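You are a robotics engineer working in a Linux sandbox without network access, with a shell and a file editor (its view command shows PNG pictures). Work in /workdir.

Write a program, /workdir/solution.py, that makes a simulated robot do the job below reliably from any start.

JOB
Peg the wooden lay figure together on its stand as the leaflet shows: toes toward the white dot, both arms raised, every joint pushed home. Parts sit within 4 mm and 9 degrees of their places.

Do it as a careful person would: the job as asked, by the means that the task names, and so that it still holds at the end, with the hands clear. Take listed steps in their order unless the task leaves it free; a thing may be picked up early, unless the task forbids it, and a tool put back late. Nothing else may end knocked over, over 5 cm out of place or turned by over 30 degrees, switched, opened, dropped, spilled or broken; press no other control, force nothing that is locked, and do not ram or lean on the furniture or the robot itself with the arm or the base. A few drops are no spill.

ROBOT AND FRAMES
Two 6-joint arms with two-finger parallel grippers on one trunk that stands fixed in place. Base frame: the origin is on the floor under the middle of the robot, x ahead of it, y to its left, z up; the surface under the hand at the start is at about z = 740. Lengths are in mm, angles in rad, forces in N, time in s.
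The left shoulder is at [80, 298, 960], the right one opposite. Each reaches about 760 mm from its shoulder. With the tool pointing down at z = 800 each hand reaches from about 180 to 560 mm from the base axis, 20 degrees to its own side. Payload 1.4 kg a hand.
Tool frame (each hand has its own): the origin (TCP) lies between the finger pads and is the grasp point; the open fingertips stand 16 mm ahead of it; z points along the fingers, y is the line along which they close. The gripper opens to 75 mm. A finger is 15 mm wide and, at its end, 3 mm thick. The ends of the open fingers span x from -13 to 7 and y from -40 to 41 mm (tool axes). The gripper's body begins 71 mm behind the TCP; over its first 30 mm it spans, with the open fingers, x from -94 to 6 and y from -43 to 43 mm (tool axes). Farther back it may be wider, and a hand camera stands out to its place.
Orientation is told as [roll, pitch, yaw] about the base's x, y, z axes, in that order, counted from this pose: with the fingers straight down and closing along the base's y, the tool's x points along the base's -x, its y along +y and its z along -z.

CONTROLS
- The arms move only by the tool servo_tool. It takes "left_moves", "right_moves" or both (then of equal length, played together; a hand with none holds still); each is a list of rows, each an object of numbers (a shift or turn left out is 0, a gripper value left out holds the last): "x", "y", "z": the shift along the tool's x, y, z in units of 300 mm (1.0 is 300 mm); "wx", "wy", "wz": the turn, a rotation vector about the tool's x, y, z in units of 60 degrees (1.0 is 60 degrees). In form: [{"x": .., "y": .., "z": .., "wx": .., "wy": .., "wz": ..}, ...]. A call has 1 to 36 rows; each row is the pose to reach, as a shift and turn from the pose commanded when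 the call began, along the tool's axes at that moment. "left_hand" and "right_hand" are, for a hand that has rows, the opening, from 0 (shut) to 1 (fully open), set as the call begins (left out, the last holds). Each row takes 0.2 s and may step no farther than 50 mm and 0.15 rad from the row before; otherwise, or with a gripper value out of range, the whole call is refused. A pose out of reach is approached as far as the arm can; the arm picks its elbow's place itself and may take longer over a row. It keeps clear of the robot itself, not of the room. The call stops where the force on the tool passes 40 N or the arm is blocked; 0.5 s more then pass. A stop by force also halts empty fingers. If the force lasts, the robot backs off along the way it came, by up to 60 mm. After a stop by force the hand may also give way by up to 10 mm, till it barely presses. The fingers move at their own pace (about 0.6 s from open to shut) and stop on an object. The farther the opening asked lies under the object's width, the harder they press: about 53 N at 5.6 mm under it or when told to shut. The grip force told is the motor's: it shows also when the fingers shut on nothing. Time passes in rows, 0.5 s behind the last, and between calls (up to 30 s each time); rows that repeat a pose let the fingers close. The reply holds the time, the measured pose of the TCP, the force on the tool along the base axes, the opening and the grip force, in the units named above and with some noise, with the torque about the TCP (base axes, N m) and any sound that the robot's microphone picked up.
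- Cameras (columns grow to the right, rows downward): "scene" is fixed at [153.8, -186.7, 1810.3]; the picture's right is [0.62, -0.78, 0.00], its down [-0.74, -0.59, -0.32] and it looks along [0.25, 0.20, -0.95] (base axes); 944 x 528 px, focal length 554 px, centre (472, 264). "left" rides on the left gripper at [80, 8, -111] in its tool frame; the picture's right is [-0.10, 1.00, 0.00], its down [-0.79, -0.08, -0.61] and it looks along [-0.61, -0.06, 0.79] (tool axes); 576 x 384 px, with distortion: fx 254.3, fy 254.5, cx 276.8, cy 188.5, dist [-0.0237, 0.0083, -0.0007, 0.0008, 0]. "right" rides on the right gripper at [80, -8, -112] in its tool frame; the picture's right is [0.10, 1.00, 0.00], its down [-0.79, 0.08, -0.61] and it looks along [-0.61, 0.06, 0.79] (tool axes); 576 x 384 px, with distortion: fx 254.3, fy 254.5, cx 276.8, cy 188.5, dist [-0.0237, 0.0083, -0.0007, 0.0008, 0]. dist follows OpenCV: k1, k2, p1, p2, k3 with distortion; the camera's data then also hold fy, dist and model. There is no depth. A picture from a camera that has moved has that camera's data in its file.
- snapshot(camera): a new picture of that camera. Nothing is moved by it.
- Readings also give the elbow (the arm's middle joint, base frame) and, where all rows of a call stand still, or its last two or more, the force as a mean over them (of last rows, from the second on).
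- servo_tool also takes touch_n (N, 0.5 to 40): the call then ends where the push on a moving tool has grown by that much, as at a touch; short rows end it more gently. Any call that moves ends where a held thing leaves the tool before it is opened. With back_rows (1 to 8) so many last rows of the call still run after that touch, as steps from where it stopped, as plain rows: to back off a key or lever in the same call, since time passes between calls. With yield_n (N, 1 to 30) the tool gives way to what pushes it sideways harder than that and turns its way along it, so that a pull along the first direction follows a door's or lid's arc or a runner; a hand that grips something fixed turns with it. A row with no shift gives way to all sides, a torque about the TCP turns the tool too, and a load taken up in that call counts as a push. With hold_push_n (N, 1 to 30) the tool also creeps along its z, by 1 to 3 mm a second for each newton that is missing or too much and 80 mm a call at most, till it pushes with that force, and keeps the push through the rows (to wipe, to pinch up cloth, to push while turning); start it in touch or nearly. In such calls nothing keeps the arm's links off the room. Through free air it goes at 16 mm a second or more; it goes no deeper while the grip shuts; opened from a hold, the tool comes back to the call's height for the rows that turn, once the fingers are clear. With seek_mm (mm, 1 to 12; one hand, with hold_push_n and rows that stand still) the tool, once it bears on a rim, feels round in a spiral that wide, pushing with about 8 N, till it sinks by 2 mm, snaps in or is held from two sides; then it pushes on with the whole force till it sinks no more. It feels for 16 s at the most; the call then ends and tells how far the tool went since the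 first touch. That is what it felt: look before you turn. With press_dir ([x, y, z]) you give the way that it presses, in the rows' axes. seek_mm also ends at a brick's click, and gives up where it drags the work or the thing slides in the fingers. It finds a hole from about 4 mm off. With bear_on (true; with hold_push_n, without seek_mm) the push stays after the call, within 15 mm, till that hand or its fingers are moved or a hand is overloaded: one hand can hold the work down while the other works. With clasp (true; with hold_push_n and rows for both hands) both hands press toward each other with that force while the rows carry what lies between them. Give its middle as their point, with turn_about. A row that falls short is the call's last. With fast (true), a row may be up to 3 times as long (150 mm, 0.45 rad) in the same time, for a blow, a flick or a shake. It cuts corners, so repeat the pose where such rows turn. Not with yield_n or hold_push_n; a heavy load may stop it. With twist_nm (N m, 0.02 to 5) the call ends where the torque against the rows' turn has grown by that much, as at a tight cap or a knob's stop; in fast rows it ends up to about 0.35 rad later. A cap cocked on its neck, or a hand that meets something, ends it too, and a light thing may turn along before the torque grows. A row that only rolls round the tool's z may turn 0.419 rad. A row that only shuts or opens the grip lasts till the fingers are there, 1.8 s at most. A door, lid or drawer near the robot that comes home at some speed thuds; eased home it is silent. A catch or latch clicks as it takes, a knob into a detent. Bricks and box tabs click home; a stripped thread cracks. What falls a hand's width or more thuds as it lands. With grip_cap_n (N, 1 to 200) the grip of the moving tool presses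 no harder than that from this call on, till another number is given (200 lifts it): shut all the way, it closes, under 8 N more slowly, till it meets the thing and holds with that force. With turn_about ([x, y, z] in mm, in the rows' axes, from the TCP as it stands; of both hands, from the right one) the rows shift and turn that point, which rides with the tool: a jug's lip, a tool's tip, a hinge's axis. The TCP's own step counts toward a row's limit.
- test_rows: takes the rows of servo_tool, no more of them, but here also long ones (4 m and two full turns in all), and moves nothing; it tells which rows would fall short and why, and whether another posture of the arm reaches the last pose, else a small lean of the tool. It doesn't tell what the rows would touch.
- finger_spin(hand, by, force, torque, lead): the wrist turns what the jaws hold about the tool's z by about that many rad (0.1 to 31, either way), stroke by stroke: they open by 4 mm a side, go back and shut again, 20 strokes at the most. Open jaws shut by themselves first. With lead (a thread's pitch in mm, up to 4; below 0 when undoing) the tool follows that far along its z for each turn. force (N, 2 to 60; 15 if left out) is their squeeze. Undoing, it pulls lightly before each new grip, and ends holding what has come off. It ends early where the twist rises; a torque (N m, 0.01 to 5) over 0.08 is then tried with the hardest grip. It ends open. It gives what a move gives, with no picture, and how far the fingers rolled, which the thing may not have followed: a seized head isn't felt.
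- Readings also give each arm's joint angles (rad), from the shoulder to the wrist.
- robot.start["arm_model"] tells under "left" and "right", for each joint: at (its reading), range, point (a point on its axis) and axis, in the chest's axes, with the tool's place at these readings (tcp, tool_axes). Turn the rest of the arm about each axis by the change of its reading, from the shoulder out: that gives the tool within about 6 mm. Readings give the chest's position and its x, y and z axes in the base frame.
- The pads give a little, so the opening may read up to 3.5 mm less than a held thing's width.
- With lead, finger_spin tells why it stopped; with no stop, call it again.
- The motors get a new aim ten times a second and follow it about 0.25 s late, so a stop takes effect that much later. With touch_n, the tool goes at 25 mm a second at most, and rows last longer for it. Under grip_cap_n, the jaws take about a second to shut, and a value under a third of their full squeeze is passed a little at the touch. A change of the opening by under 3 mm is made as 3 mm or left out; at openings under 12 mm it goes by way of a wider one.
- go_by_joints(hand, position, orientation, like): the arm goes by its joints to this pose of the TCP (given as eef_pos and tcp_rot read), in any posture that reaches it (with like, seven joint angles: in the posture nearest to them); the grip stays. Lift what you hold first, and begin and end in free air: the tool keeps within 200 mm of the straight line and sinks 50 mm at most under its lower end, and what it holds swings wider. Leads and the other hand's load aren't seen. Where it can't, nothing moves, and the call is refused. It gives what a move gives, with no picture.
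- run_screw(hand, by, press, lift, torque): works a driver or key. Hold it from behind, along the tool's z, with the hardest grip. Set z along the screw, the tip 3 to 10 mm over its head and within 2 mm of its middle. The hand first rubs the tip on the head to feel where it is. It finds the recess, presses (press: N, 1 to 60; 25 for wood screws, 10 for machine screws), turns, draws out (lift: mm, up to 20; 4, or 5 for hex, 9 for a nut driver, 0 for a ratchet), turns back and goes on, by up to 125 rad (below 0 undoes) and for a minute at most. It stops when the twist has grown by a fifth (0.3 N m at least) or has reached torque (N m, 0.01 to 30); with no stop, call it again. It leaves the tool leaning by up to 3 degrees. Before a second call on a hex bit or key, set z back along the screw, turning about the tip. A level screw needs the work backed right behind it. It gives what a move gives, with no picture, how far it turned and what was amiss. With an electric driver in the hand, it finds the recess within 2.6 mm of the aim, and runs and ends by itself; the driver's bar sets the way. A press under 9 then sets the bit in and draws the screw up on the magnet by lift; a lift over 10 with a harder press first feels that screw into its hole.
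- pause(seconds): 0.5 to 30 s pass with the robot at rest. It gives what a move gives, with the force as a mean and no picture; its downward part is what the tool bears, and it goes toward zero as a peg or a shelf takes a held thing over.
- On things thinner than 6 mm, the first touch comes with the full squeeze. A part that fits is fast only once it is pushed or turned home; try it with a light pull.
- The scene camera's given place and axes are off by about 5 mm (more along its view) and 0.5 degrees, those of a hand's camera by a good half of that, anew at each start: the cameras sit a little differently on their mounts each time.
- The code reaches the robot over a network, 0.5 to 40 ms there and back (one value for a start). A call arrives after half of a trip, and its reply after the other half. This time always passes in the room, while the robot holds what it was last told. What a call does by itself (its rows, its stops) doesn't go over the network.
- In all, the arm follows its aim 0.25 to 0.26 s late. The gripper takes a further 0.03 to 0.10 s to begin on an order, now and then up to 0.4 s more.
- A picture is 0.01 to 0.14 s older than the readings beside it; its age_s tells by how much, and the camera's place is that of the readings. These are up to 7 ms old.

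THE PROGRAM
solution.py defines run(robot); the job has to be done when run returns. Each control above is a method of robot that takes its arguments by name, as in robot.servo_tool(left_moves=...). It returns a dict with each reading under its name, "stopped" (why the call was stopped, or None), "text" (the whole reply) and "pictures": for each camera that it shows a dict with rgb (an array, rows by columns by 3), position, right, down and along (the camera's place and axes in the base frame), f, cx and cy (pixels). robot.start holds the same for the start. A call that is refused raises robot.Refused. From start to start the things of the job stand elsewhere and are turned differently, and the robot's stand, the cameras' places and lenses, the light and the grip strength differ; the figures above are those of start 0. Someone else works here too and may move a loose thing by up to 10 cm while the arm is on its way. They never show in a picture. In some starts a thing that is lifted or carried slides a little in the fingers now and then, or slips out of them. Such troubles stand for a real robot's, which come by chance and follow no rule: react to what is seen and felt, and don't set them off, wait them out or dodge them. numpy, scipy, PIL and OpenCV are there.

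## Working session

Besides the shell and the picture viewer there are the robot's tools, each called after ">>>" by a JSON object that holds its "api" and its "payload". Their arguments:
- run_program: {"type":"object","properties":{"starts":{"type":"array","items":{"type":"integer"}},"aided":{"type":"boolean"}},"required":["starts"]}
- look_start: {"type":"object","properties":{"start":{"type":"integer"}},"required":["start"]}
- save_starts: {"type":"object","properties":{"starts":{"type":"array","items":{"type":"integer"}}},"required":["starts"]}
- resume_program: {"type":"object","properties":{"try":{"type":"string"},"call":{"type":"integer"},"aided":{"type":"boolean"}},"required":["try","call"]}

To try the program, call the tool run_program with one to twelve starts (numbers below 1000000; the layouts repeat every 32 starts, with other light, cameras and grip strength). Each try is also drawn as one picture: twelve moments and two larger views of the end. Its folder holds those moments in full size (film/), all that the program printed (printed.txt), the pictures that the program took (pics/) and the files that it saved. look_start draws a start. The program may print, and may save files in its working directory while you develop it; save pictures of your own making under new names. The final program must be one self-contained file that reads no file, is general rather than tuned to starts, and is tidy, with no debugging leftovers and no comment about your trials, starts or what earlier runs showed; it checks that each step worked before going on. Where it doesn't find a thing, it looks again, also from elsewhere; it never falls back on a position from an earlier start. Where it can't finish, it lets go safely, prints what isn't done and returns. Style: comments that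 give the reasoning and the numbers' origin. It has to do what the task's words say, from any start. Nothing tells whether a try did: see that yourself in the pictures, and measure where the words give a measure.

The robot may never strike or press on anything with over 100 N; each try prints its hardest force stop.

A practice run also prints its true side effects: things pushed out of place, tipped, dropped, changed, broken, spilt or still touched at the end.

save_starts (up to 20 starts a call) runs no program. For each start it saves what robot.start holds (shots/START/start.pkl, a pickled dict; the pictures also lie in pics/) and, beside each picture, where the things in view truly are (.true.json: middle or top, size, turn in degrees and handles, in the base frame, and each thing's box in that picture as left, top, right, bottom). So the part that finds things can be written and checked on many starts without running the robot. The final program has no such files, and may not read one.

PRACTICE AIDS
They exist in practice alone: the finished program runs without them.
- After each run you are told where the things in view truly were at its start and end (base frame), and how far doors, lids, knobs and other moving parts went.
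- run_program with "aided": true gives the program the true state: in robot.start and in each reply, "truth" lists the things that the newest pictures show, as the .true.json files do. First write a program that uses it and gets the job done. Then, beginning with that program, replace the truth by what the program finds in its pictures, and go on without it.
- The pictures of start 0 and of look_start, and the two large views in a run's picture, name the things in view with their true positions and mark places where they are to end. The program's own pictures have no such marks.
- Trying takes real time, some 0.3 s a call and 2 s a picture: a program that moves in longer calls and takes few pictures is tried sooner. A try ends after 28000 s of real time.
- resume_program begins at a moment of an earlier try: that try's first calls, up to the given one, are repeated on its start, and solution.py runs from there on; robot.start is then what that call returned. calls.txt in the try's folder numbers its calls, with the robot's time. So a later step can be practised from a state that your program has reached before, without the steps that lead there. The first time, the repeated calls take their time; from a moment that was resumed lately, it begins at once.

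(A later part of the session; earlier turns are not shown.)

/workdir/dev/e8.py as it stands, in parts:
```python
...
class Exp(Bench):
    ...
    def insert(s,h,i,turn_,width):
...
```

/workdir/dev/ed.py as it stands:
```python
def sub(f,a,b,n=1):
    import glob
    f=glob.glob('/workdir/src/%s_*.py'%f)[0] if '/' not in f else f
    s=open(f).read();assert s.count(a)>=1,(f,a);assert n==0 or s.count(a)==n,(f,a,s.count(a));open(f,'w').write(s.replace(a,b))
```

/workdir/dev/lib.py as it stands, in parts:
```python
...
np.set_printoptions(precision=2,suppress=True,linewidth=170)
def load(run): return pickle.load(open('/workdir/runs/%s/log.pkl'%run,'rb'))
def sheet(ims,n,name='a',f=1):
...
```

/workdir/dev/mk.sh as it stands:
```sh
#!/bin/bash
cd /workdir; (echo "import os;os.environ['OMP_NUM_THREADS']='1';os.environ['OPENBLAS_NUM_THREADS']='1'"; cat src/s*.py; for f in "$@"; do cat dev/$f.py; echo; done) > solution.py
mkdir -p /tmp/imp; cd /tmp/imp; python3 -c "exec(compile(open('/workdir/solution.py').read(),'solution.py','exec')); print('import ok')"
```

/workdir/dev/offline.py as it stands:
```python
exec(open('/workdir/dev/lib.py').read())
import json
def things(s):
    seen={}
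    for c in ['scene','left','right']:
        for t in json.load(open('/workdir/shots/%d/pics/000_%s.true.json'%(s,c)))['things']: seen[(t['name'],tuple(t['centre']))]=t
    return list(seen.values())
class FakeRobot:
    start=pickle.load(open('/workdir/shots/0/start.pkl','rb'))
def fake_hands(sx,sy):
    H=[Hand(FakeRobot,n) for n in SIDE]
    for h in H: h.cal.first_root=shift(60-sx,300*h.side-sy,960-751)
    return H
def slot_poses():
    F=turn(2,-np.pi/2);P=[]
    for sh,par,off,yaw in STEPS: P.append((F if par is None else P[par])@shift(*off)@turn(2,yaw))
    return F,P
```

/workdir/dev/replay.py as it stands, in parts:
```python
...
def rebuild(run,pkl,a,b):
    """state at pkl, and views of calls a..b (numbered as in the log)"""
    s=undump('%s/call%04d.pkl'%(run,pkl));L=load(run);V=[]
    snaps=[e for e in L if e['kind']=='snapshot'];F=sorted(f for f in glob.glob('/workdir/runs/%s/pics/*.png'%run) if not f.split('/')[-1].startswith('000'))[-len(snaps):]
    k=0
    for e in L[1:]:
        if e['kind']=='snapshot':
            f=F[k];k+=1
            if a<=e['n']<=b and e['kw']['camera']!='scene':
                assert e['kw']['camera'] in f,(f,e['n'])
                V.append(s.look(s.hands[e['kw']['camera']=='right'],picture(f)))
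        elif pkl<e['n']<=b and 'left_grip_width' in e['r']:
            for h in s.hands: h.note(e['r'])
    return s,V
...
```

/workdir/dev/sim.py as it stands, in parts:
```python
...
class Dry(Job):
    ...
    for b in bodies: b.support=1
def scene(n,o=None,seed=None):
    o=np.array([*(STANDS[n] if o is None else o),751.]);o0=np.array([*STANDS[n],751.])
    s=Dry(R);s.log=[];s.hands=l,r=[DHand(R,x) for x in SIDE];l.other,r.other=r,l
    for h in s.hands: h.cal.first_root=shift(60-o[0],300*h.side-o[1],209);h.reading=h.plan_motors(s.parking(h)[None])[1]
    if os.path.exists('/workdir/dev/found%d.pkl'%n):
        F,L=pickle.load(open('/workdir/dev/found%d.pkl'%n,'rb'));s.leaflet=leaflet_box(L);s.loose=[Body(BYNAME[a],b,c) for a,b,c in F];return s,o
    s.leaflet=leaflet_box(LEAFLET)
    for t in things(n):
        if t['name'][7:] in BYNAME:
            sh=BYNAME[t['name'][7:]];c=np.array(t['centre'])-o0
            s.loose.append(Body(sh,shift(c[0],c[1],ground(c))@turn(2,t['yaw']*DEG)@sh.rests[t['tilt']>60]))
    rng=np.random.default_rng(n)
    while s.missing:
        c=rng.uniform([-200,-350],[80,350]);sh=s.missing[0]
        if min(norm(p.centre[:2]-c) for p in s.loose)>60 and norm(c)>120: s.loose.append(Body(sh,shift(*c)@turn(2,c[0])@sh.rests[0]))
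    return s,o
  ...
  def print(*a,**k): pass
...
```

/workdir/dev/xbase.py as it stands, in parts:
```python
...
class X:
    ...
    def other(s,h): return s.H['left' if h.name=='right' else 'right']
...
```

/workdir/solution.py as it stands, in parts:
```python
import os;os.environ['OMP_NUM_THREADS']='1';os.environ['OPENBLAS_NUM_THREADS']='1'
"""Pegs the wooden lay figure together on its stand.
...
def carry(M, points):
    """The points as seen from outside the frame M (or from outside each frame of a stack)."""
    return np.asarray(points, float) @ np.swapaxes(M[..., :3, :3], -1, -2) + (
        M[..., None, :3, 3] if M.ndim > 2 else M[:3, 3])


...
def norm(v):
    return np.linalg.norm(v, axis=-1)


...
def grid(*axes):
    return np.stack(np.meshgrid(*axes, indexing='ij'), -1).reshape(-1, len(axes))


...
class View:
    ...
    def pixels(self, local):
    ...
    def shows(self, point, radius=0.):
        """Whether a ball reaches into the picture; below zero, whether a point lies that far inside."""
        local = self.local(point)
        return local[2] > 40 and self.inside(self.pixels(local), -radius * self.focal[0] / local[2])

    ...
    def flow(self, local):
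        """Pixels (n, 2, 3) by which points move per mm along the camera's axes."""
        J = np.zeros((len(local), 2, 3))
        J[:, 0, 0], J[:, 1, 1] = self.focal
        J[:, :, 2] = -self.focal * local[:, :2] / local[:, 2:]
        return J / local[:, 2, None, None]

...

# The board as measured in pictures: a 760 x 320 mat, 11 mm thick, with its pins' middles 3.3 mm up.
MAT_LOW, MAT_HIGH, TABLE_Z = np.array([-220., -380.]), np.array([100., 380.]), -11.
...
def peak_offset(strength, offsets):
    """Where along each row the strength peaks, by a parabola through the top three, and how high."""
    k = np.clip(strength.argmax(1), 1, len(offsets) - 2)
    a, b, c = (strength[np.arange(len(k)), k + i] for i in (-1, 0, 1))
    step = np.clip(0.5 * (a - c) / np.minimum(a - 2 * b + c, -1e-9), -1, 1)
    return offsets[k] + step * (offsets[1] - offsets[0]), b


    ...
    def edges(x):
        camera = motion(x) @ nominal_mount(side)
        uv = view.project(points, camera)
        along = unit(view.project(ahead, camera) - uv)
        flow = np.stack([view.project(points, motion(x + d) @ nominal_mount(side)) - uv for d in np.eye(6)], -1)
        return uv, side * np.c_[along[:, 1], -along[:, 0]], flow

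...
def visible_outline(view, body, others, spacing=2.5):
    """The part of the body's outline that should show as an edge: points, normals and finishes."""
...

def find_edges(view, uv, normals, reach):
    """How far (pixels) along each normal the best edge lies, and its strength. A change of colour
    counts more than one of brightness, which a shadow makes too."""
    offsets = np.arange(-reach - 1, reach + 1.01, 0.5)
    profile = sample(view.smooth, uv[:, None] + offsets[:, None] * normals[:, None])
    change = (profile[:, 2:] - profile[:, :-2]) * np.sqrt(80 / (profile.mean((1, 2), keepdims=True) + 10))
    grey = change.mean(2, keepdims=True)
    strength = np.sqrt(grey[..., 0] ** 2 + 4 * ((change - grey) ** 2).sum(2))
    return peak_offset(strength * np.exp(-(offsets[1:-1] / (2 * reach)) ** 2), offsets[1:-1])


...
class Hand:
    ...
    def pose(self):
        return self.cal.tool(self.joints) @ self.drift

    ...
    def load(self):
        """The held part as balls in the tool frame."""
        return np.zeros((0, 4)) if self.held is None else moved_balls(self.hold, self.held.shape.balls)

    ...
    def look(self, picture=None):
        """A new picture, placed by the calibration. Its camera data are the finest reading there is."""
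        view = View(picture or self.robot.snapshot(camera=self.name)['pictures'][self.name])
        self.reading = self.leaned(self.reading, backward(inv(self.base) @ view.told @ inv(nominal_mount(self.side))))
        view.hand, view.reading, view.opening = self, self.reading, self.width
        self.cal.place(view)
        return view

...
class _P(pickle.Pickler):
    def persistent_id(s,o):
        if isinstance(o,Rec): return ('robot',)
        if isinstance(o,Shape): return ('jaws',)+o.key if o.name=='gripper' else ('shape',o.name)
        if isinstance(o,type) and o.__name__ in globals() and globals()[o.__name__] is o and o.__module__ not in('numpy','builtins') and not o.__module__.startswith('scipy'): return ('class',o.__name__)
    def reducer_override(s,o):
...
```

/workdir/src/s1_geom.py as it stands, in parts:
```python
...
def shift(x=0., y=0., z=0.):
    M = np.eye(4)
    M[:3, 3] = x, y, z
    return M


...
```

```bash
cd /workdir; cp -r src dev/src_old5; python3 - <<'E'
import sys;sys.path.insert(0,'dev')
from ed import sub
sub('s5','''def find_edges(view, uv, normals, reach):
    """How far (pixels) along each normal the best edge lies, and its strength. A change of colour
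    counts more than one of brightness, which a shadow makes too."""
''','''def edge_profiles(view, uv, normals, reach):
    """The strength of edges along each normal, and the offsets (pixels) that it is given for. A change
    of colour counts more than one of brightness, which a shadow makes too."""
''')
sub('s5','''    strength = np.sqrt(grey[..., 0] ** 2 + 4 * ((change - grey) ** 2).sum(2))
    return peak_offset(strength * np.exp(-(offsets[1:-1] / (2 * reach)) ** 2), offsets[1:-1])
''','''    return np.sqrt(grey[..., 0] ** 2 + 4 * ((change - grey) ** 2).sum(2)), offsets[1:-1]


def find_edges(view, uv, normals, reach):
    """How far (pixels) along each normal the best edge lies, and its strength."""
    strength, offsets = edge_profiles(view, uv, normals, reach)
    return peak_offset(strength * np.exp(-(offsets / (2 * reach)) ** 2), offsets)


def sidestep(view, bodies, others):
    """The shift of a camera, up to 5 mm across its view, that puts the most of some outlines on edges.
    A fit that sets out farther off may take one side of a peg for the other."""
    steps = grid(*[np.arange(-5, 5.1, .5)] * 2, [0])
    score = np.full(len(steps), 100.)
    for body in bodies:
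        if view.shows(body.centre, body.shape.radius):
            points, normals, _ = visible_outline(view, body, others)
            if len(points) > 5:
                local = view.local(carry(body.pose, points))
                strength, offsets = edge_profiles(view, view.pixels(local), normals, 14)
                slide = -np.einsum('ni,nij->nj', normals, view.flow(local)) @ steps.T
                at = np.interp(slide, offsets, range(len(offsets))).round().astype(int)
                score += np.sqrt(np.take_along_axis(strength, at, 1)).sum(0)
    return view.pose[:3, :3] @ steps[np.argmax(score * (1 - 0.01 * norm(steps)))]
''')
E
cat > dev/fake.py <<'E'
# replays a recorded run with its own solution.py; hook(G) may patch it
import os,sys,glob,pickle,json,re
os.environ['OMP_NUM_THREADS']='1';os.environ['OPENBLAS_NUM_THREADS']='1'
import cv2,numpy as np
class Fake:
    class Refused(Exception): pass
    def __init__(s,run):
        s.L=pickle.load(open('/workdir/runs/%s/log.pkl'%run,'rb'));s.start=s.L[0]['r'];s.k=0
        n=sum(e['kind']=='snapshot' for e in s.L);s.F=iter(sorted(glob.glob('/workdir/runs/%s/pics/*.png'%run),key=lambda f:int(f.split('/')[-1].split('_')[0])));
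        s.P={}
        for f in s.F: s.P[int(f.split('/')[-1].split('_')[0]),f[:-4].split('_')[-1]]=f
        s.order=sorted(s.P)
    def __getattr__(s,name):
        def call(**kw):
            s.k+=1;e=s.L[s.k];assert e['kind']==name,(s.k,name,e['kind']);r=dict(e['r'])
            if name=='snapshot':
                f=s.next(kw['camera']);d=json.load(open(f[:-4]+'.json'));d['rgb']=cv2.imread(f)[...,::-1].copy();r['pictures']={kw['camera']:d}
            return r
        return call
    def next(s,cam):
        if 'Q' not in s.__dict__: s.Q=[k for k in s.order if k[0]>0]
        k=s.Q.pop(0);assert k[1]==cam,(k,cam);return s.P[k]
def replay(run,hook):
    os.makedirs('/tmp/rp/'+run,exist_ok=True);os.chdir('/tmp/rp/'+run)
    G={'__name__':'sol'};exec(compile(open('/workdir/runs/%s/solution.py'%run).read(),'sol','exec'),G)
    G['dump']=lambda *a:0;G['tile']=lambda *a:0;G['flush']=lambda *a:0;G['save']=lambda:0
    R=Fake(run);hook(G,R);G['run'](R)
E
ls runs/030_start10/pics | head -8; ls runs/030_start10/pics | sed -n '100,106p'; cat runs/030_start10/pics/$(ls runs/030_start10/pics | grep json | sed -n 50p) | head -c 700
```

```text
000_left.json
000_left.png
000_right.json
000_right.png
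000_scene.json
000_scene.png
002_left.json
002_left.png
127_left.png
128_right.json
128_right.png
131_left.json
131_left.png
132_right.json
132_right.png
{"position": [528.9, 51.3, 816.7], "right": [0.9729, 0.229, 0.0296], "down": [-0.0541, 0.1013, 0.9934], "along": [0.2245, -0.9681, 0.111], "f": 254.3, "cx": 276.8, "cy": 188.5, "fy": 254.5, "dist": [-0.0237, 0.0083, -0.0007, 0.0008, 0], "model": "radial", "age_s": 0.037}
```

```bash
cd /workdir/dev; cat > t13.py <<'E'
from fake import *
import inspect
def hook(G,R):
    src=open('/workdir/src/s5_fit.py').read();N=dict(G);exec(src,N)
    fit0=G['fit'];norm=G['norm'];shift=G['shift']
    def fit(bodies,views,others=(),reaches=(5,3.5,2.5,1.5,1.5),keep_views=False):
        f=sys._getframe(1)
        if f.f_code.co_name!='observe': return fit0(bodies,views,others,reaches,keep_views)
        l=f.f_locals;T=list(bodies)+list(views);P=[t.pose for t in T];C=[v.cov for v in views];part=bodies[0];S=[]
        for h,v in l['views'].items():
            d=N['sidestep'](v,l['near'],list(bodies)+list(others));S.append(norm(d));v.pose=shift(*d)@v.pose
            if h is l['holder']: part.pose=shift(*d)@part.pose
        fit0(bodies,views,others,reaches,keep_views);tot=lambda:sum(b.support*b.points for b in bodies[1:])/max(1,sum(b.points for b in bodies[1:]));new=(part.support,tot());pn=part.pose
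        for t,p in zip(T,P): t.pose=p
        for v,c in zip(views,C): v.cov=c
        fit0(bodies,views,others,reaches,keep_views);old=(part.support,tot());ST.append((old,new))
        if abs(old[0]-new[0])>.07 or abs(old[1]-new[1])>.05: print(R.k,part.shape.name,'arr' if l['arrived'] else '','steps',np.round(S,1),'old %.2f %.2f new %.2f %.2f'%(old+new),(pn-part.pose)[:3,3].round(1),flush=True)
    G['fit']=fit
ST=[]
replay(sys.argv[1],hook);print(len(ST),np.mean(ST,0).round(3));print(open('out.txt').read()[-300:])
E
(python3 t13.py 030_start10 > /tmp/a.txt 2>&1 &) ; python3 t13.py 030_start0 > /tmp/b.txt 2>&1; sleep 20; cat /tmp/a.txt /tmp/b.txt | cut -c1-200
```

```text
108 foot arr steps [1.8 1.1] old 0.85 0.78 new 0.77 0.80 [0.3 0.3 0.3]
300 pelvis  steps [0.5 2.7] old 0.85 0.60 new 0.89 0.90 [ 0.8 -2.2  0.6]
338 pelvis arr steps [3.2 0. ] old 0.66 0.89 new 0.71 0.81 [0.3 0.1 0.1]
344 pelvis  steps [0.  2.5] old 0.82 0.84 new 0.63 0.90 [-1.5  1.9 -0.5]
354 pelvis  steps [0.  2.5] old 0.82 0.89 new 0.58 0.89 [-1.8  1.8 -0.7]
Setback: the fingers closed to 14.1 mm on the neck, not to 6.
484 neck  steps [0.  2.1] old 0.93 0.77 new 0.94 0.83 [-0.9  0.6 -0.2]
490 neck  steps [4.  2.1] old 0.90 0.40 new 0.93 0.83 [-2.8 -2.   0.3]
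536 head  steps [4.  1.6] old 0.85 0.53 new 0.76 0.85 [-1.5 -0.5 -0.1]
543 head  steps [3.  1.1] old 0.86 0.67 new 0.82 0.86 [-0.5 -0.4 -0.1]
Setback: the arm has left the right hand.
829 hand  steps [0.5 2.7] old 0.87 0.78 new 0.88 0.93 [ 0.2 -0.6 -0.3]
856 hand  steps [0.7 3.4] old 0.89 0.68 new 0.88 0.85 [-0.2  0.9  0.3]
859 hand  steps [4.7 0.7] old 0.87 0.49 new 0.87 0.58 [-1.1 -0.4  0.6]
Setback: the right arm does not reach.
Not done, or not seen to be home: head.
150 [[0.89 0.83]
 [0.89 0.84]]
e(3 -80 317 y69 t3) head(1 6 324 y61 t4) head(-1 0 324 y61 t0) hand(1 -86 345 y-90 t1) hand(3 -79 351 y-90 t3)
TROUBLE the right arm does not reach call 860 t 1052 [-36. 177. 355.] [ -7.  86. 345.]
END verdict [164.2   3. ] ['hand16 [   3. -164.    5.] y-0 t3']
END 17 call 867 t 1066 cpu 134 MB 432

84 foot  steps [1.5 0.5] old 0.91 0.81 new 0.92 0.87 [-0.2 -0.   0. ]
374 torso  steps [0.  3.5] old 0.49 0.57 new 0.80 0.89 [-3.2  0.5 -0.8]
Setback: the right arm stopped in row 4 (right hand): the force on the tool passed its limit at 40 N (the readings are from after the stop); the commanded pose is now the measured one.
Setback: the head has left the left hand.
Setback: the right arm does not reach.
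551 head arr steps [1.8 0. ] old 0.86 0.80 new 0.86 0.88 [0.3 0.6 0.3]
554 head  steps [1.  0.5] old 0.88 0.87 new 0.86 0.81 [-0.4  0.   0.1]
610 arm  steps [4.5 1. ] old 0.77 0.82 new 0.66 0.82 [-0.3  0.   1.1]
The figure is complete.
120 [[0.88 0.86]
 [0.88 0.86]]
 t0) wais(0 0 222 y0 t0) tors(0 0 262 y-90 t0) arm(0 58 281 y90 t1) arm(0 -59 281 y-90 t1) neck(0 0 299 y-7 t0) fore(1 86 311 y-90 t1) fore(0 -86 311 y20 t1) head(1 0 324 y-1 t0) hand(1 86 345 y89 t1)
END verdict [170.9   1. ] ['hand15 [  1. 171.  -1.] y-1 t1']
END 17 call 797 t 1112 cpu 146 MB 481
```

```bash
cd /workdir/dev; python3 - <<'E'
s=open('t13.py').read()
s=s.replace("""        fit0(bodies,views,others,reaches,keep_views);tot""","""        if l['holder']:
            h=l['holder'];v=l['views'][h];way=G['unit'](part.centre-v.pose[:3,3]);d=way*(way@-N['sidestep'](l['views'][h.other],[part],list(bodies)+list(others)));S.append(norm(d));v.pose=shift(*d)@v.pose;part.pose=shift(*d)@part.pose
        fit0(bodies,views,others,reaches,keep_views);tot""")
open('t13.py','w').write(s)
E
(python3 t13.py 030_start10 > /tmp/a.txt 2>&1 &) ; python3 t13.py 030_start0 > /tmp/b.txt 2>&1; sleep 10; cat /tmp/a.txt /tmp/b.txt | grep -E "steps|^[0-9 ]+\[" | cut -c1-200; (python3 t13.py 030_start1 > /tmp/a.txt 2>&1 &) ; python3 t13.py 030_start6 > /tmp/b.txt 2>&1; sleep 70; cat /tmp/a.txt /tmp/b.txt | grep -E "steps|^[0-9 ]+\[" | cut -c1-200
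```

```text
65 foot arr steps [2.1 1.1 3. ] old 0.90 0.77 new 0.92 0.65 [ 0.3 -0.5 -0.2]
71 foot  steps [0.  1.6 0.8] old 0.90 0.67 new 0.90 0.74 [-0.3  0.2  0.5]
108 foot arr steps [1.8 1.1 0. ] old 0.85 0.78 new 0.76 0.80 [0.3 0.3 0.3]
300 pelvis  steps [0.5 2.7 0.5] old 0.85 0.60 new 0.87 0.90 [ 0.9 -2.2  0.5]
338 pelvis arr steps [3.2 0.  0.2] old 0.66 0.89 new 0.70 0.81 [0.4 0.1 0.1]
344 pelvis  steps [0.  2.5 0. ] old 0.82 0.84 new 0.63 0.90 [-1.5  1.9 -0.5]
354 pelvis  steps [0.  2.5 1.4] old 0.82 0.89 new 0.68 0.89 [-2.1  1.8 -0.5]
484 neck  steps [0.  2.1 0.8] old 0.93 0.77 new 0.94 0.82 [-0.7  0.9 -0.3]
490 neck  steps [4.  2.1 2.1] old 0.90 0.40 new 0.93 0.84 [-3.3 -2.7  0.6]
536 head  steps [4.  1.6 3.6] old 0.85 0.53 new 0.90 0.85 [-2.3 -0.8  0.5]
543 head  steps [3.  1.1 2.6] old 0.86 0.67 new 0.89 0.85 [-1.1 -0.6  0.3]
829 hand  steps [0.5 2.7 0.6] old 0.87 0.78 new 0.89 0.92 [ 0.3 -0.7 -0.4]
856 hand  steps [0.7 3.4 1. ] old 0.89 0.68 new 0.88 0.85 [-0.4  1.   0.4]
859 hand  steps [4.7 0.7 2.3] old 0.87 0.49 new 0.87 0.61 [-1.8 -0.6  0.5]
150 [[0.89 0.83]
 [0.89 0.84]]
84 foot  steps [1.5 0.5] old 0.91 0.81 new 0.92 0.87 [-0.2 -0.   0. ]
369 torso  steps [0.  3.4 1. ] old 0.78 0.87 new 0.85 0.89 [-1.1 -0.1 -0.3]
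374 torso  steps [0.  3.5 1.5] old 0.49 0.57 new 0.83 0.89 [-3.1  0.2 -0.7]
551 head arr steps [1.8 0.  0.2] old 0.86 0.80 new 0.87 0.90 [0.3 0.7 0.3]
554 head  steps [1.  0.5 1.1] old 0.88 0.87 new 0.89 0.81 [-0.3 -0.1  0. ]
610 arm  steps [4.5 1.  0.5] old 0.77 0.82 new 0.63 0.82 [-0.2  0.2  1.2]
120 [[0.88 0.86]
 [0.88 0.86]]
118 foot  steps [1.1 1.8 1.8] old 0.92 0.67 new 0.92 0.74 [-0.8  0.6  0.9]
136 foot  steps [0.  2.2] old 0.86 0.67 new 0.87 0.80 [-0.3  0.1  0.1]
258 thigh  steps [0. 3.] old 0.93 0.82 new 0.95 0.91 [-1.3  0.8 -0.1]
295 pelvis  steps [4. 0.] old 0.60 0.50 new 0.90 0.86 [0.3 0.8 0.1]
338 torso  steps [2.7 0.5 1.5] old 0.87 0.79 new 0.86 0.86 [-0.5 -1.  -0. ]
381 neck  steps [2.5 0.  0.5] old 0.81 0.69 new 0.80 0.84 [-0.6 -0.4 -0.9]
402 neck  steps [2.7 0. ] old 0.90 0.75 new 0.90 0.83 [0.1 0.6 0.5]
421 head  steps [0.5 3.  2.9] old 0.88 0.72 new 0.94 0.85 [-0.9  1.   0.2]
428 head  steps [0.7 2.5 2.4] old 0.90 0.79 new 0.94 0.85 [-0.8  0.4  0.3]
441 head  steps [0.7 1.  1.4] old 0.83 0.85 new 0.90 0.84 [-0.5  0.2  0.3]
495 arm  steps [0.  4.  0.2] old 0.91 0.79 new 0.90 0.86 [ 0.5 -0.2  0. ]
567 forearm  steps [1.4 4.3 0.5] old 0.95 0.57 new 0.95 0.90 [ 1.7 -2.2 -0.9]
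119 [[0.9  0.84]
 [0.9  0.85]]
71 foot  steps [0.5 0.5 0. ] old 0.65 0.55 new 0.65 0.50 [-0.4  0.2  0.1]
386 waist ball  steps [0.5 2.9 1.1] old 0.94 0.78 new 0.94 0.85 [ 0.2 -0.9  0.4]
446 neck  steps [3.5 3.5 1.9] old 0.91 0.35 new 0.89 0.82 [-1.7  0.1 -0.2]
579 forearm  steps [2.2 0.5 1.1] old 0.91 0.70 new 0.93 0.87 [ 1.   0.5 -0.3]
116 [[0.88 0.85]
 [0.88 0.85]]
```

```bash
cd /workdir/dev; sed -i 's/^def scene(n,o=None,seed=None):/def sidestep(*a): return np.zeros(3)\n&/' sim.py; (python3 sim.py 1 3 5 7 9 11 13 15 > /tmp/a.txt 2>&1 &) ; timeout 560 python3 sim.py 0 2 4 6 8 10 12 14 > /tmp/b.txt 2>&1; sleep 15; cat /tmp/a.txt /tmp/b.txt | cut -c1-420
```

```text
1 [610.  80.] n 17 cpu 111 robot 609 MB 301 footL53p footL45(down) footR60p shinL60 shinR60 thigL60 thigR60 pelvL45 waisL60p torsL68p neckL53 headL60 armL60p armL23(over) armR83 foreL53 foreR60 handR15(down) handL60 handL53(down)(tip) handL98
3 [560.  80.] n 17 cpu 37 robot 488 MB 361 footL53p footR60p shinL60 shinR60 thigL60 thigR60 pelvL53p waisL53p torsL68p neckL53 headL53 armL53p armR53p foreL53 foreR60 handL53 handR60
5 [410. -70.] n 17 cpu 84 robot 603 MB 370 footR53p footL53p shinR60 shinL53 thigL60 thigR45 pelvR-7(down) pelvR45 waisR53p torsL105p neckR45 headR45 armR53(2nd) armR38 foreR45 foreL53 handL45 handR0(down) handR45
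7 [500. -20.] n 17 cpu 62 robot 603 MB 370 footR53p footR0(down) footL60p shinL53 shinR53 thigL45 thigR45 pelvL53 waisR53p torsL60 neckL53 headR53 armR53(2nd) armL0(down) armL53(2nd) foreL53 foreR45 handL53 handL7(down) handR53
9 [460.  30.] n 17 cpu 52 robot 564 MB 370 footR53p footL53p shinL53 shinR53 thigL60 thigR53 pelvR-30(down) pelvR53 waisR53p torsL53 neckL45 headR53 armL45(2nd) armR53(2nd) foreL53 foreL53 handR53 handL53
11 [560. -20.] n 17 cpu 32 robot 526 MB 370 footR60p footL4(down) footL60p shinL60 shinR53 thigL53 thigR53 pelvR45 waisR53p torsL68p neckR53 headR53 armL53p armR53p foreR53 foreL60 handR53 handL53
0 [508.  80.] n 17 cpu 40 robot 530 MB 340 footL60p footL60p shinR60 shinL53 thigL60 thigR53 pelvR53 waisL60p torsL75p neckL45 headR60 armL53(2nd) armR53(2nd) foreL53 foreL53 handL53 handL53
2 [560.  80.] n 17 cpu 57 robot 581 MB 340 footL53p footL0(down) footR60p shinL60 shinR60 thigR60 thigL45 pelvL45 waisL53p torsL128(LAY) torsL98p neckL45 headL53 armL45p armL38(over) armR83 foreL60 foreL53 handL53 handL105
4 [460.  80.] n 17 cpu 54 robot 594 MB 369 footL53p footR53p shinR60 shinL53 thigR53 thigL45 pelvL53 waisR60p torsL45 neckL45 headL53 armR53(2nd) armL45(2nd) foreL53 foreL53 handL45 handL113(down) handL98
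6 [410.  80.] n 17 cpu 76 robot 642 MB 369 footL53p footR0(down) footR53p shinR53 shinL60 thigR45 thigL105(down) thigL83 pelvR-15(down) pelvR45 waisR53p torsL45 neckL45 headL53 armL53(2nd) armR45(2nd) foreL45 foreR53 handL38 handR53
8 [560.  80.] n 17 cpu 49 robot 596 MB 369 footL0(down) footL60p footR0(down) footR60p shinR60 shinL53 thigR60 thigL53 pelvL0(down) pelvL45 waisL60p torsL68p neckL53 headL53 armL53p armL60p foreL53 foreL60 handL53 handL60
10 [ 560. -120.] n 17 cpu 53 robot 582 MB 369 footR60p footL15(down) footL60p shinR60 shinL60 thigR53 thigL53 pelvR-7(down) pelvR45 waisR38p torsL68p neckR53p headR53 armR53p armL53p foreR53 foreR60 handR53 handL-7(down) handR60
12 [510.  80.] n 17 cpu 40 robot 567 MB 369 footL53p(2nd) footR0(down) footR60p shinR60 shinL60 thigL45 thigR53 pelvL53 waisL53p torsL68p neckL45 headL53 armL53(2nd) armR60p foreL53 foreL45 handL53 handL53
14 [560. -20.] n 17 cpu 45 robot 538 MB 369 footL60p(2nd) footR60p shinL60 shinR53 thigR53 thigL135(down) thigL83 pelvR53 waisR53p torsL75p neckR53 headR53 armL53p armR53p foreR53 foreL53 handR53 handL45(down) handL53
```

```bash
cd /workdir; cat > dev/cfg.py <<'E'
def DROP(s,part):
    d=s.__dict__.setdefault('dropped',[])
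    if part.shape.name in d or RNG.random()>(.2 if len(s.seated)<7 else .45): return False
    d.append(part.shape.name);return True
E
dev/mk.sh rec state tiles aid cfg
```

```text
import ok
```

>>> {"api": "run_program", "payload": {"starts": [3,7,9,11,12,14], "aided": true}}

```text
start 3: the program ran to its end; ended at 1130 s after 829 calls; force stops 0; side effects: none; picture: runs/031_start3/film.png
truly, at the start (base frame, mm): figure foot middle [458.0, 325.0, 767.0], turned -96.0 degrees; figure foot middle [528.0, -257.0, 767.0], turned -52.0 degrees; figure shin middle [540.0, 418.0, 788.0], turned 160.0 degrees; figure shin middle [525.0, -112.0, 788.0], turned 35.0 degrees; figure thigh middle [597.0, 451.0, 790.0], turned -55.0 degrees; figure thigh middle [435.0, 98.0, 790.0], turned 26.0 degrees; figure pelvis middle [340.0, -114.0, 775.0], turned 158.0 degrees; figure waist ball middle [452.0, -55.0, 768.0], turned -151.0 degrees; figure torso middle [605.0, 324.0, 786.0], turned 165.0 degrees; figure neck middle [597.0, 257.0, 765.0], turned -114.0 degrees; figure head middle [520.0, -20.0, 773.0], turned -176.0 degrees; figure arm middle [696.0, 208.0, 755.0], turned 61.0 degrees; figure arm middle [429.0, -3.0, 766.0], turned -9.0 degrees; figure forearm middle [547.0, 190.0, 779.0], turned 149.0 degrees; figure forearm middle [583.0, -263.0, 779.0], turned 148.0 degrees; figure hand middle [395.0, 423.0, 769.0], turned -119.0 degrees
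truly, at the end (base frame, mm): figure foot middle [544.0, 99.0, 787.0], turned -91.0 degrees; figure foot middle [544.0, 61.0, 787.0], turned -90.0 degrees; figure shin middle [558.0, 99.0, 829.0], turned 149.0 degrees; figure shin middle [558.0, 61.0, 829.0], turned 124.0 degrees; figure thigh middle [558.0, 99.0, 893.0], turned -112.0 degrees; figure thigh middle [558.0, 61.0, 893.0], turned 87.0 degrees; figure pelvis middle [558.0, 80.0, 944.0], turned -90.0 degrees; figure waist ball middle [558.0, 80.0, 973.0], turned -90.0 degrees; figure torso middle [558.0, 80.0, 1013.0], turned 89.0 degrees; figure neck middle [558.0, 80.0, 1050.0], turned -139.0 degrees; figure head middle [558.0, 80.0, 1075.0], turned 138.0 degrees; figure arm middle [558.0, 139.0, 1032.0], turned 89.0 degrees; figure arm middle [557.0, 22.0, 1032.0], turned -91.0 degrees; figure forearm middle [558.0, 166.0, 1062.0], turned -75.0 degrees; figure forearm middle [557.0, -6.0, 1062.0], turned 98.0 degrees; figure hand middle [557.0, -6.0, 1096.0], turned 88.0 degrees
Setback: forced.
Setback: forced.
Setback: forced.
Setback: forced.
The figure is complete.

start 7: the program ran to its end; ended at 3234 s after 1527 calls; force stops 0; side effects: none; picture: runs/031_start7/film.png
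truly, at the start (base frame, mm): figure foot middle [511.0, 154.0, 767.0], turned -156.0 degrees; figure foot middle [488.0, -299.0, 767.0], turned -3.0 degrees; figure shin middle [629.0, 72.0, 777.0], turned 105.0 degrees; figure shin middle [575.0, -125.0, 788.0], turned -104.0 degrees; figure thigh middle [436.0, 129.0, 790.0], turned -93.0 degrees; figure thigh middle [562.0, -333.0, 790.0], turned 136.0 degrees; figure pelvis middle [324.0, 48.0, 775.0], turned -47.0 degrees; figure waist ball middle [408.0, -48.0, 768.0], turned -52.0 degrees; figure torso middle [430.0, 194.0, 786.0], turned 154.0 degrees; figure neck middle [353.0, 250.0, 765.0], turned -74.0 degrees; figure head middle [550.0, -278.0, 773.0], turned 2.0 degrees; figure arm middle [348.0, 342.0, 766.0], turned -24.0 degrees; figure arm middle [371.0, -365.0, 766.0], turned 131.0 degrees; figure forearm middle [643.0, 220.0, 768.0], turned -98.0 degrees; figure forearm middle [464.0, -393.0, 779.0], turned -10.0 degrees; figure hand middle [509.0, 349.0, 769.0], turned 29.0 degrees
truly, at the end (base frame, mm): figure foot middle [484.0, 160.0, 761.0], turned -91.0 degrees; figure foot middle [494.0, -39.0, 787.0], turned -91.0 degrees; figure shin middle [343.0, -213.0, 762.0], turned -128.0 degrees; figure shin middle [575.0, -125.0, 788.0], turned -104.0 degrees; figure thigh middle [327.0, -123.0, 790.0], turned -94.0 degrees; figure thigh middle [562.0, -333.0, 790.0], turned 136.0 degrees; figure pelvis middle [324.0, 48.0, 775.0], turned -47.0 degrees; figure waist ball middle [408.0, -48.0, 768.0], turned -52.0 degrees; figure torso middle [380.0, -93.0, 786.0], turned 121.0 degrees; figure neck middle [358.0, 160.0, 765.0], turned -152.0 degrees; figure head middle [550.0, -278.0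, 773.0], turned 2.0 degrees; figure arm middle [348.0, 342.0, 766.0], turned -24.0 degrees; figure arm middle [371.0, -365.0, 766.0], turned 131.0 degrees; figure forearm middle [464.0, -200.0, 779.0], turned -173.0 degrees; figure forearm middle [464.0, -393.0, 779.0], turned -10.0 degrees; figure hand middle [509.0, 349.0, 769.0], turned 29.0 degrees
Setback: forced.
Setback: forced.
Setback: forced.
Setback: forced.
Not done, or not seen to be home: foot, shin, shin, thigh, thigh, pelvis, waist ball, torso, neck, head, arm, arm, forearm, forearm, hand, hand.

start 9: the program ran to its end; ended at 833 s after 577 calls; force stops 0; side effects: none; picture: runs/031_start9/film.png
truly, at the start (base frame, mm): figure foot middle [492.0, 223.0, 767.0], turned -110.0 degrees; figure foot middle [387.0, -105.0, 767.0], turned 37.0 degrees; figure shin middle [587.0, 118.0, 777.0], turned -55.0 degrees; figure shin middle [548.0, 30.0, 788.0], turned -84.0 degrees; figure thigh middle [427.0, 400.0, 790.0], turned -64.0 degrees; figure thigh middle [286.0, -313.0, 790.0], turned -19.0 degrees; figure pelvis middle [225.0, -182.0, 772.0], turned 16.0 degrees; figure waist ball middle [279.0, -27.0, 768.0], turned 116.0 degrees; figure torso middle [521.0, 373.0, 786.0], turned -75.0 degrees; figure neck middle [602.0, 264.0, 754.0], turned -98.0 degrees; figure head middle [420.0, -302.0, 773.0], turned 165.0 degrees; figure arm middle [346.0, 378.0, 766.0], turned -166.0 degrees; figure arm middle [324.0, -140.0, 766.0], turned -109.0 degrees; figure forearm middle [474.0, 138.0, 779.0], turned -135.0 degrees; figure forearm middle [338.0, 27.0, 779.0], turned 114.0 degrees; figure hand middle [501.0, 300.0, 769.0], turned 87.0 degrees
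truly, at the end (base frame, mm): figure foot middle [444.0, 11.0, 787.0], turned -90.0 degrees; figure foot middle [444.0, 49.0, 787.0], turned -90.0 degrees; figure shin middle [458.0, 49.0, 829.0], turned -77.0 degrees; figure shin middle [458.0, 11.0, 829.0], turned -76.0 degrees; figure thigh middle [458.0, 49.0, 893.0], turned -127.0 degrees; figure thigh middle [458.0, 11.0, 893.0], turned -6.0 degrees; figure pelvis middle [458.0, 30.0, 944.0], turned 88.0 degrees; figure torso middle [521.0, 373.0, 786.0], turned -75.0 degrees; figure neck middle [602.0, 264.0, 754.0], turned -98.0 degrees; figure head middle [420.0, -302.0, 773.0], turned 165.0 degrees; figure arm middle [346.0, 378.0, 766.0], turned -167.0 degrees; figure arm middle [324.0, -140.0, 766.0], turned -109.0 degrees; figure forearm middle [474.0, 138.0, 779.0], turned -135.0 degrees; figure forearm middle [338.0, 27.0, 779.0], turned 114.0 degrees; figure hand middle [501.0, 300.0, 769.0], turned 87.0 degrees; figure hand middle [352.0, -286.0, 769.0], turned 29.0 degrees
Setback: the fingers closed to 0.0 mm on the foot, not to 6.
Setback: forced.
Setback: not to be found: waist ball.
Setback: not to be found: waist ball.
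Setback: not to be found: waist ball.
Not done, or not seen to be home: waist ball, torso, neck, head, arm, arm, forearm, forearm, hand, hand.

start 11: the program ran to its end; ended at 885 s after 659 calls; force stops 0; side effects: none; picture: runs/031_start11/film.png
truly, at the start (base frame, mm): figure foot middle [373.0, 363.0, 767.0], turned -148.0 degrees; figure foot middle [457.0, -303.0, 767.0], turned 159.0 degrees; figure shin middle [382.0, 150.0, 788.0], turned -28.0 degrees; figure shin middle [618.0, -218.0, 788.0], turned 164.0 degrees; figure thigh middle [354.0, 83.0, 790.0], turned 129.0 degrees; figure thigh middle [374.0, -350.0, 790.0], turned 12.0 degrees; figure pelvis middle [428.0, 47.0, 775.0], turned 162.0 degrees; figure waist ball middle [362.0, -86.0, 768.0], turned -135.0 degrees; figure torso middle [700.0, 298.0, 775.0], turned 20.0 degrees; figure neck middle [544.0, 115.0, 765.0], turned 124.0 degrees; figure head middle [614.0, -388.0, 773.0], turned -151.0 degrees; figure arm middle [494.0, 201.0, 766.0], turned 17.0 degrees; figure arm middle [502.0, -223.0, 766.0], turned 2.0 degrees; figure forearm middle [359.0, 213.0, 779.0], turned -132.0 degrees; figure forearm middle [375.0, -158.0, 779.0], turned 142.0 degrees; figure hand middle [522.0, 325.0, 769.0], turned -40.0 degrees
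truly, at the end (base frame, mm): figure foot middle [544.0, -1.0, 787.0], turned -90.0 degrees; figure foot middle [544.0, -39.0, 787.0], turned -90.0 degrees; figure shin middle [558.0, -1.0, 829.0], turned -85.0 degrees; figure shin middle [558.0, -39.0, 829.0], turned -92.0 degrees; figure thigh middle [558.0, -1.0, 893.0], turned 91.0 degrees; figure thigh middle [558.0, -40.0, 893.0], turned 153.0 degrees; figure pelvis middle [558.0, -20.0, 944.0], turned 92.0 degrees; figure torso middle [700.0, 298.0, 775.0], turned 20.0 degrees; figure neck middle [544.0, 115.0, 765.0], turned 124.0 degrees; figure head middle [614.0, -388.0, 773.0], turned -151.0 degrees; figure arm middle [494.0, 201.0, 766.0], turned 17.0 degrees; figure arm middle [502.0, -223.0, 766.0], turned 2.0 degrees; figure forearm middle [375.0, -158.0, 779.0], turned 142.0 degrees; figure hand middle [522.0, 325.0, 769.0], turned -40.0 degrees; figure hand middle [374.0, -232.0, 769.0], turned -84.0 degrees
Setback: the waist ball does not find its peg.
Setback: forced.
Setback: not to be found: waist ball.
Setback: not to be found: waist ball.
Setback: not to be found: waist ball.
Not done, or not seen to be home: waist ball, torso, neck, head, arm, arm, forearm, forearm, hand, hand.

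start 12: the program ran to its end; ended at 1644 s after 1122 calls; force stops 0; side effects: none; picture: runs/031_start12/film.png
truly, at the start (base frame, mm): figure foot middle [551.0, 336.0, 767.0], turned 69.0 degrees; figure foot middle [336.0, -72.0, 767.0], turned 57.0 degrees; figure shin middle [516.0, 185.0, 788.0], turned 32.0 degrees; figure shin middle [475.0, -259.0, 788.0], turned -86.0 degrees; figure thigh middle [414.0, 323.0, 790.0], turned -124.0 degrees; figure thigh middle [358.0, -123.0, 790.0], turned 87.0 degrees; figure pelvis middle [392.0, 129.0, 775.0], turned -42.0 degrees; figure waist ball middle [400.0, -137.0, 768.0], turned -1.0 degrees; figure torso middle [646.0, 292.0, 775.0], turned -51.0 degrees; figure neck middle [549.0, 242.0, 765.0], turned -69.0 degrees; figure head middle [565.0, -73.0, 773.0], turned 47.0 degrees; figure arm middle [514.0, 408.0, 766.0], turned 155.0 degrees; figure arm middle [485.0, -200.0, 766.0], turned 13.0 degrees; figure forearm middle [648.0, 372.0, 768.0], turned 53.0 degrees; figure forearm middle [385.0, -183.0, 779.0], turned -169.0 degrees; figure hand middle [327.0, 440.0, 769.0], turned -126.0 degrees
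truly, at the end (base frame, mm): figure foot middle [494.0, 99.0, 787.0], turned -90.0 degrees; figure foot middle [494.0, 61.0, 787.0], turned -90.0 degrees; figure shin middle [508.0, 61.0, 829.0], turned 58.0 degrees; figure shin middle [508.0, 99.0, 829.0], turned -106.0 degrees; figure thigh middle [508.0, 99.0, 893.0], turned 66.0 degrees; figure thigh middle [508.0, 61.0, 893.0], turned -151.0 degrees; figure pelvis middle [508.0, 80.0, 944.0], turned -90.0 degrees; figure waist ball middle [508.0, 80.0, 973.0], turned -180.0 degrees; figure torso middle [508.0, 80.0, 1013.0], turned -90.0 degrees; figure neck middle [508.0, 80.0, 1050.0], turned 150.0 degrees; figure head middle [508.0, 80.0, 1075.0], turned 32.0 degrees; figure arm middle [508.0, 139.0, 1032.0], turned 90.0 degrees; figure arm middle [508.0, 22.0, 1032.0], turned -90.0 degrees; figure forearm middle [508.0, 166.0, 1062.0], turned -49.0 degrees; figure forearm middle [508.0, -6.0, 1062.0], turned -101.0 degrees; figure hand middle [508.0, 166.0, 1096.0], turned -93.0 degrees
Setback: forced.
Setback: forced.
Setback: forced.
Setback: forced.
Setback: the fingers closed to 6.4 mm on the waist ball, not to 6.
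Setback: the fingers closed to 6.4 mm on the waist ball, not to 6.
Setback: forced.
Setback: forced.
Setback: forced.
The figure is complete.

start 14: the program ran to its end; ended at 1407 s after 827 calls; force stops 0; side effects: none; picture: runs/031_start14/film.png
truly, at the start (base frame, mm): figure foot middle [551.0, 339.0, 767.0], turned -32.0 degrees; figure foot middle [459.0, -266.0, 767.0], turned -78.0 degrees; figure shin middle [542.0, 96.0, 788.0], turned 122.0 degrees; figure shin middle [379.0, -181.0, 788.0], turned 178.0 degrees; figure thigh middle [697.0, 204.0, 752.0], turned -105.0 degrees; figure thigh middle [365.0, -276.0, 790.0], turned 76.0 degrees; figure pelvis middle [403.0, 25.0, 775.0], turned -90.0 degrees; figure waist ball middle [440.0, -94.0, 768.0], turned -10.0 degrees; figure torso middle [620.0, 296.0, 786.0], turned -73.0 degrees; figure neck middle [451.0, 62.0, 765.0], turned -51.0 degrees; figure head middle [468.0, -164.0, 773.0], turned 72.0 degrees; figure arm middle [528.0, 154.0, 766.0], turned -3.0 degrees; figure arm middle [448.0, -344.0, 766.0], turned 138.0 degrees; figure forearm middle [594.0, 106.0, 779.0], turned -110.0 degrees; figure forearm middle [569.0, -211.0, 779.0], turned -163.0 degrees; figure hand middle [682.0, 291.0, 758.0], turned 35.0 degrees
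truly, at the end (base frame, mm): figure foot middle [544.0, -2.0, 787.0], turned -90.0 degrees; figure foot middle [545.0, -40.0, 787.0], turned -90.0 degrees; figure shin middle [559.0, -40.0, 829.0], turned 26.0 degrees; figure shin middle [558.0, -2.0, 829.0], turned 142.0 degrees; figure thigh middle [558.0, -2.0, 893.0], turned 120.0 degrees; figure thigh middle [559.0, -40.0, 893.0], turned -138.0 degrees; figure pelvis middle [558.0, -20.0, 944.0], turned -89.0 degrees; figure torso middle [627.0, 57.0, 770.0], turned 91.0 degrees; figure head middle [468.0, -164.0, 773.0], turned 72.0 degrees; figure arm middle [528.0, 156.0, 766.0], turned 1.0 degrees; figure arm middle [449.0, -344.0, 766.0], turned 138.0 degrees; figure forearm middle [825.0, 82.0, 748.0], turned 27.0 degrees; figure forearm middle [569.0, -211.0, 779.0], turned -163.0 degrees; figure hand middle [414.0, -47.0, 769.0], turned -116.0 degrees
Setback: forced.
Setback: forced.
Setback: forced.
Setback: the torso has left the left hand.
Setback: the fingers closed to 74.8 mm on the torso, not to 70.
Setback: not to be found: torso, hand.
Setback: the left arm does not reach.
Setback: no grasp gets the torso to its place.
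Setback: no grasp gets the torso to its place.
Not done, or not seen to be home: torso, neck, head, arm, arm, forearm, forearm, hand, hand.
```

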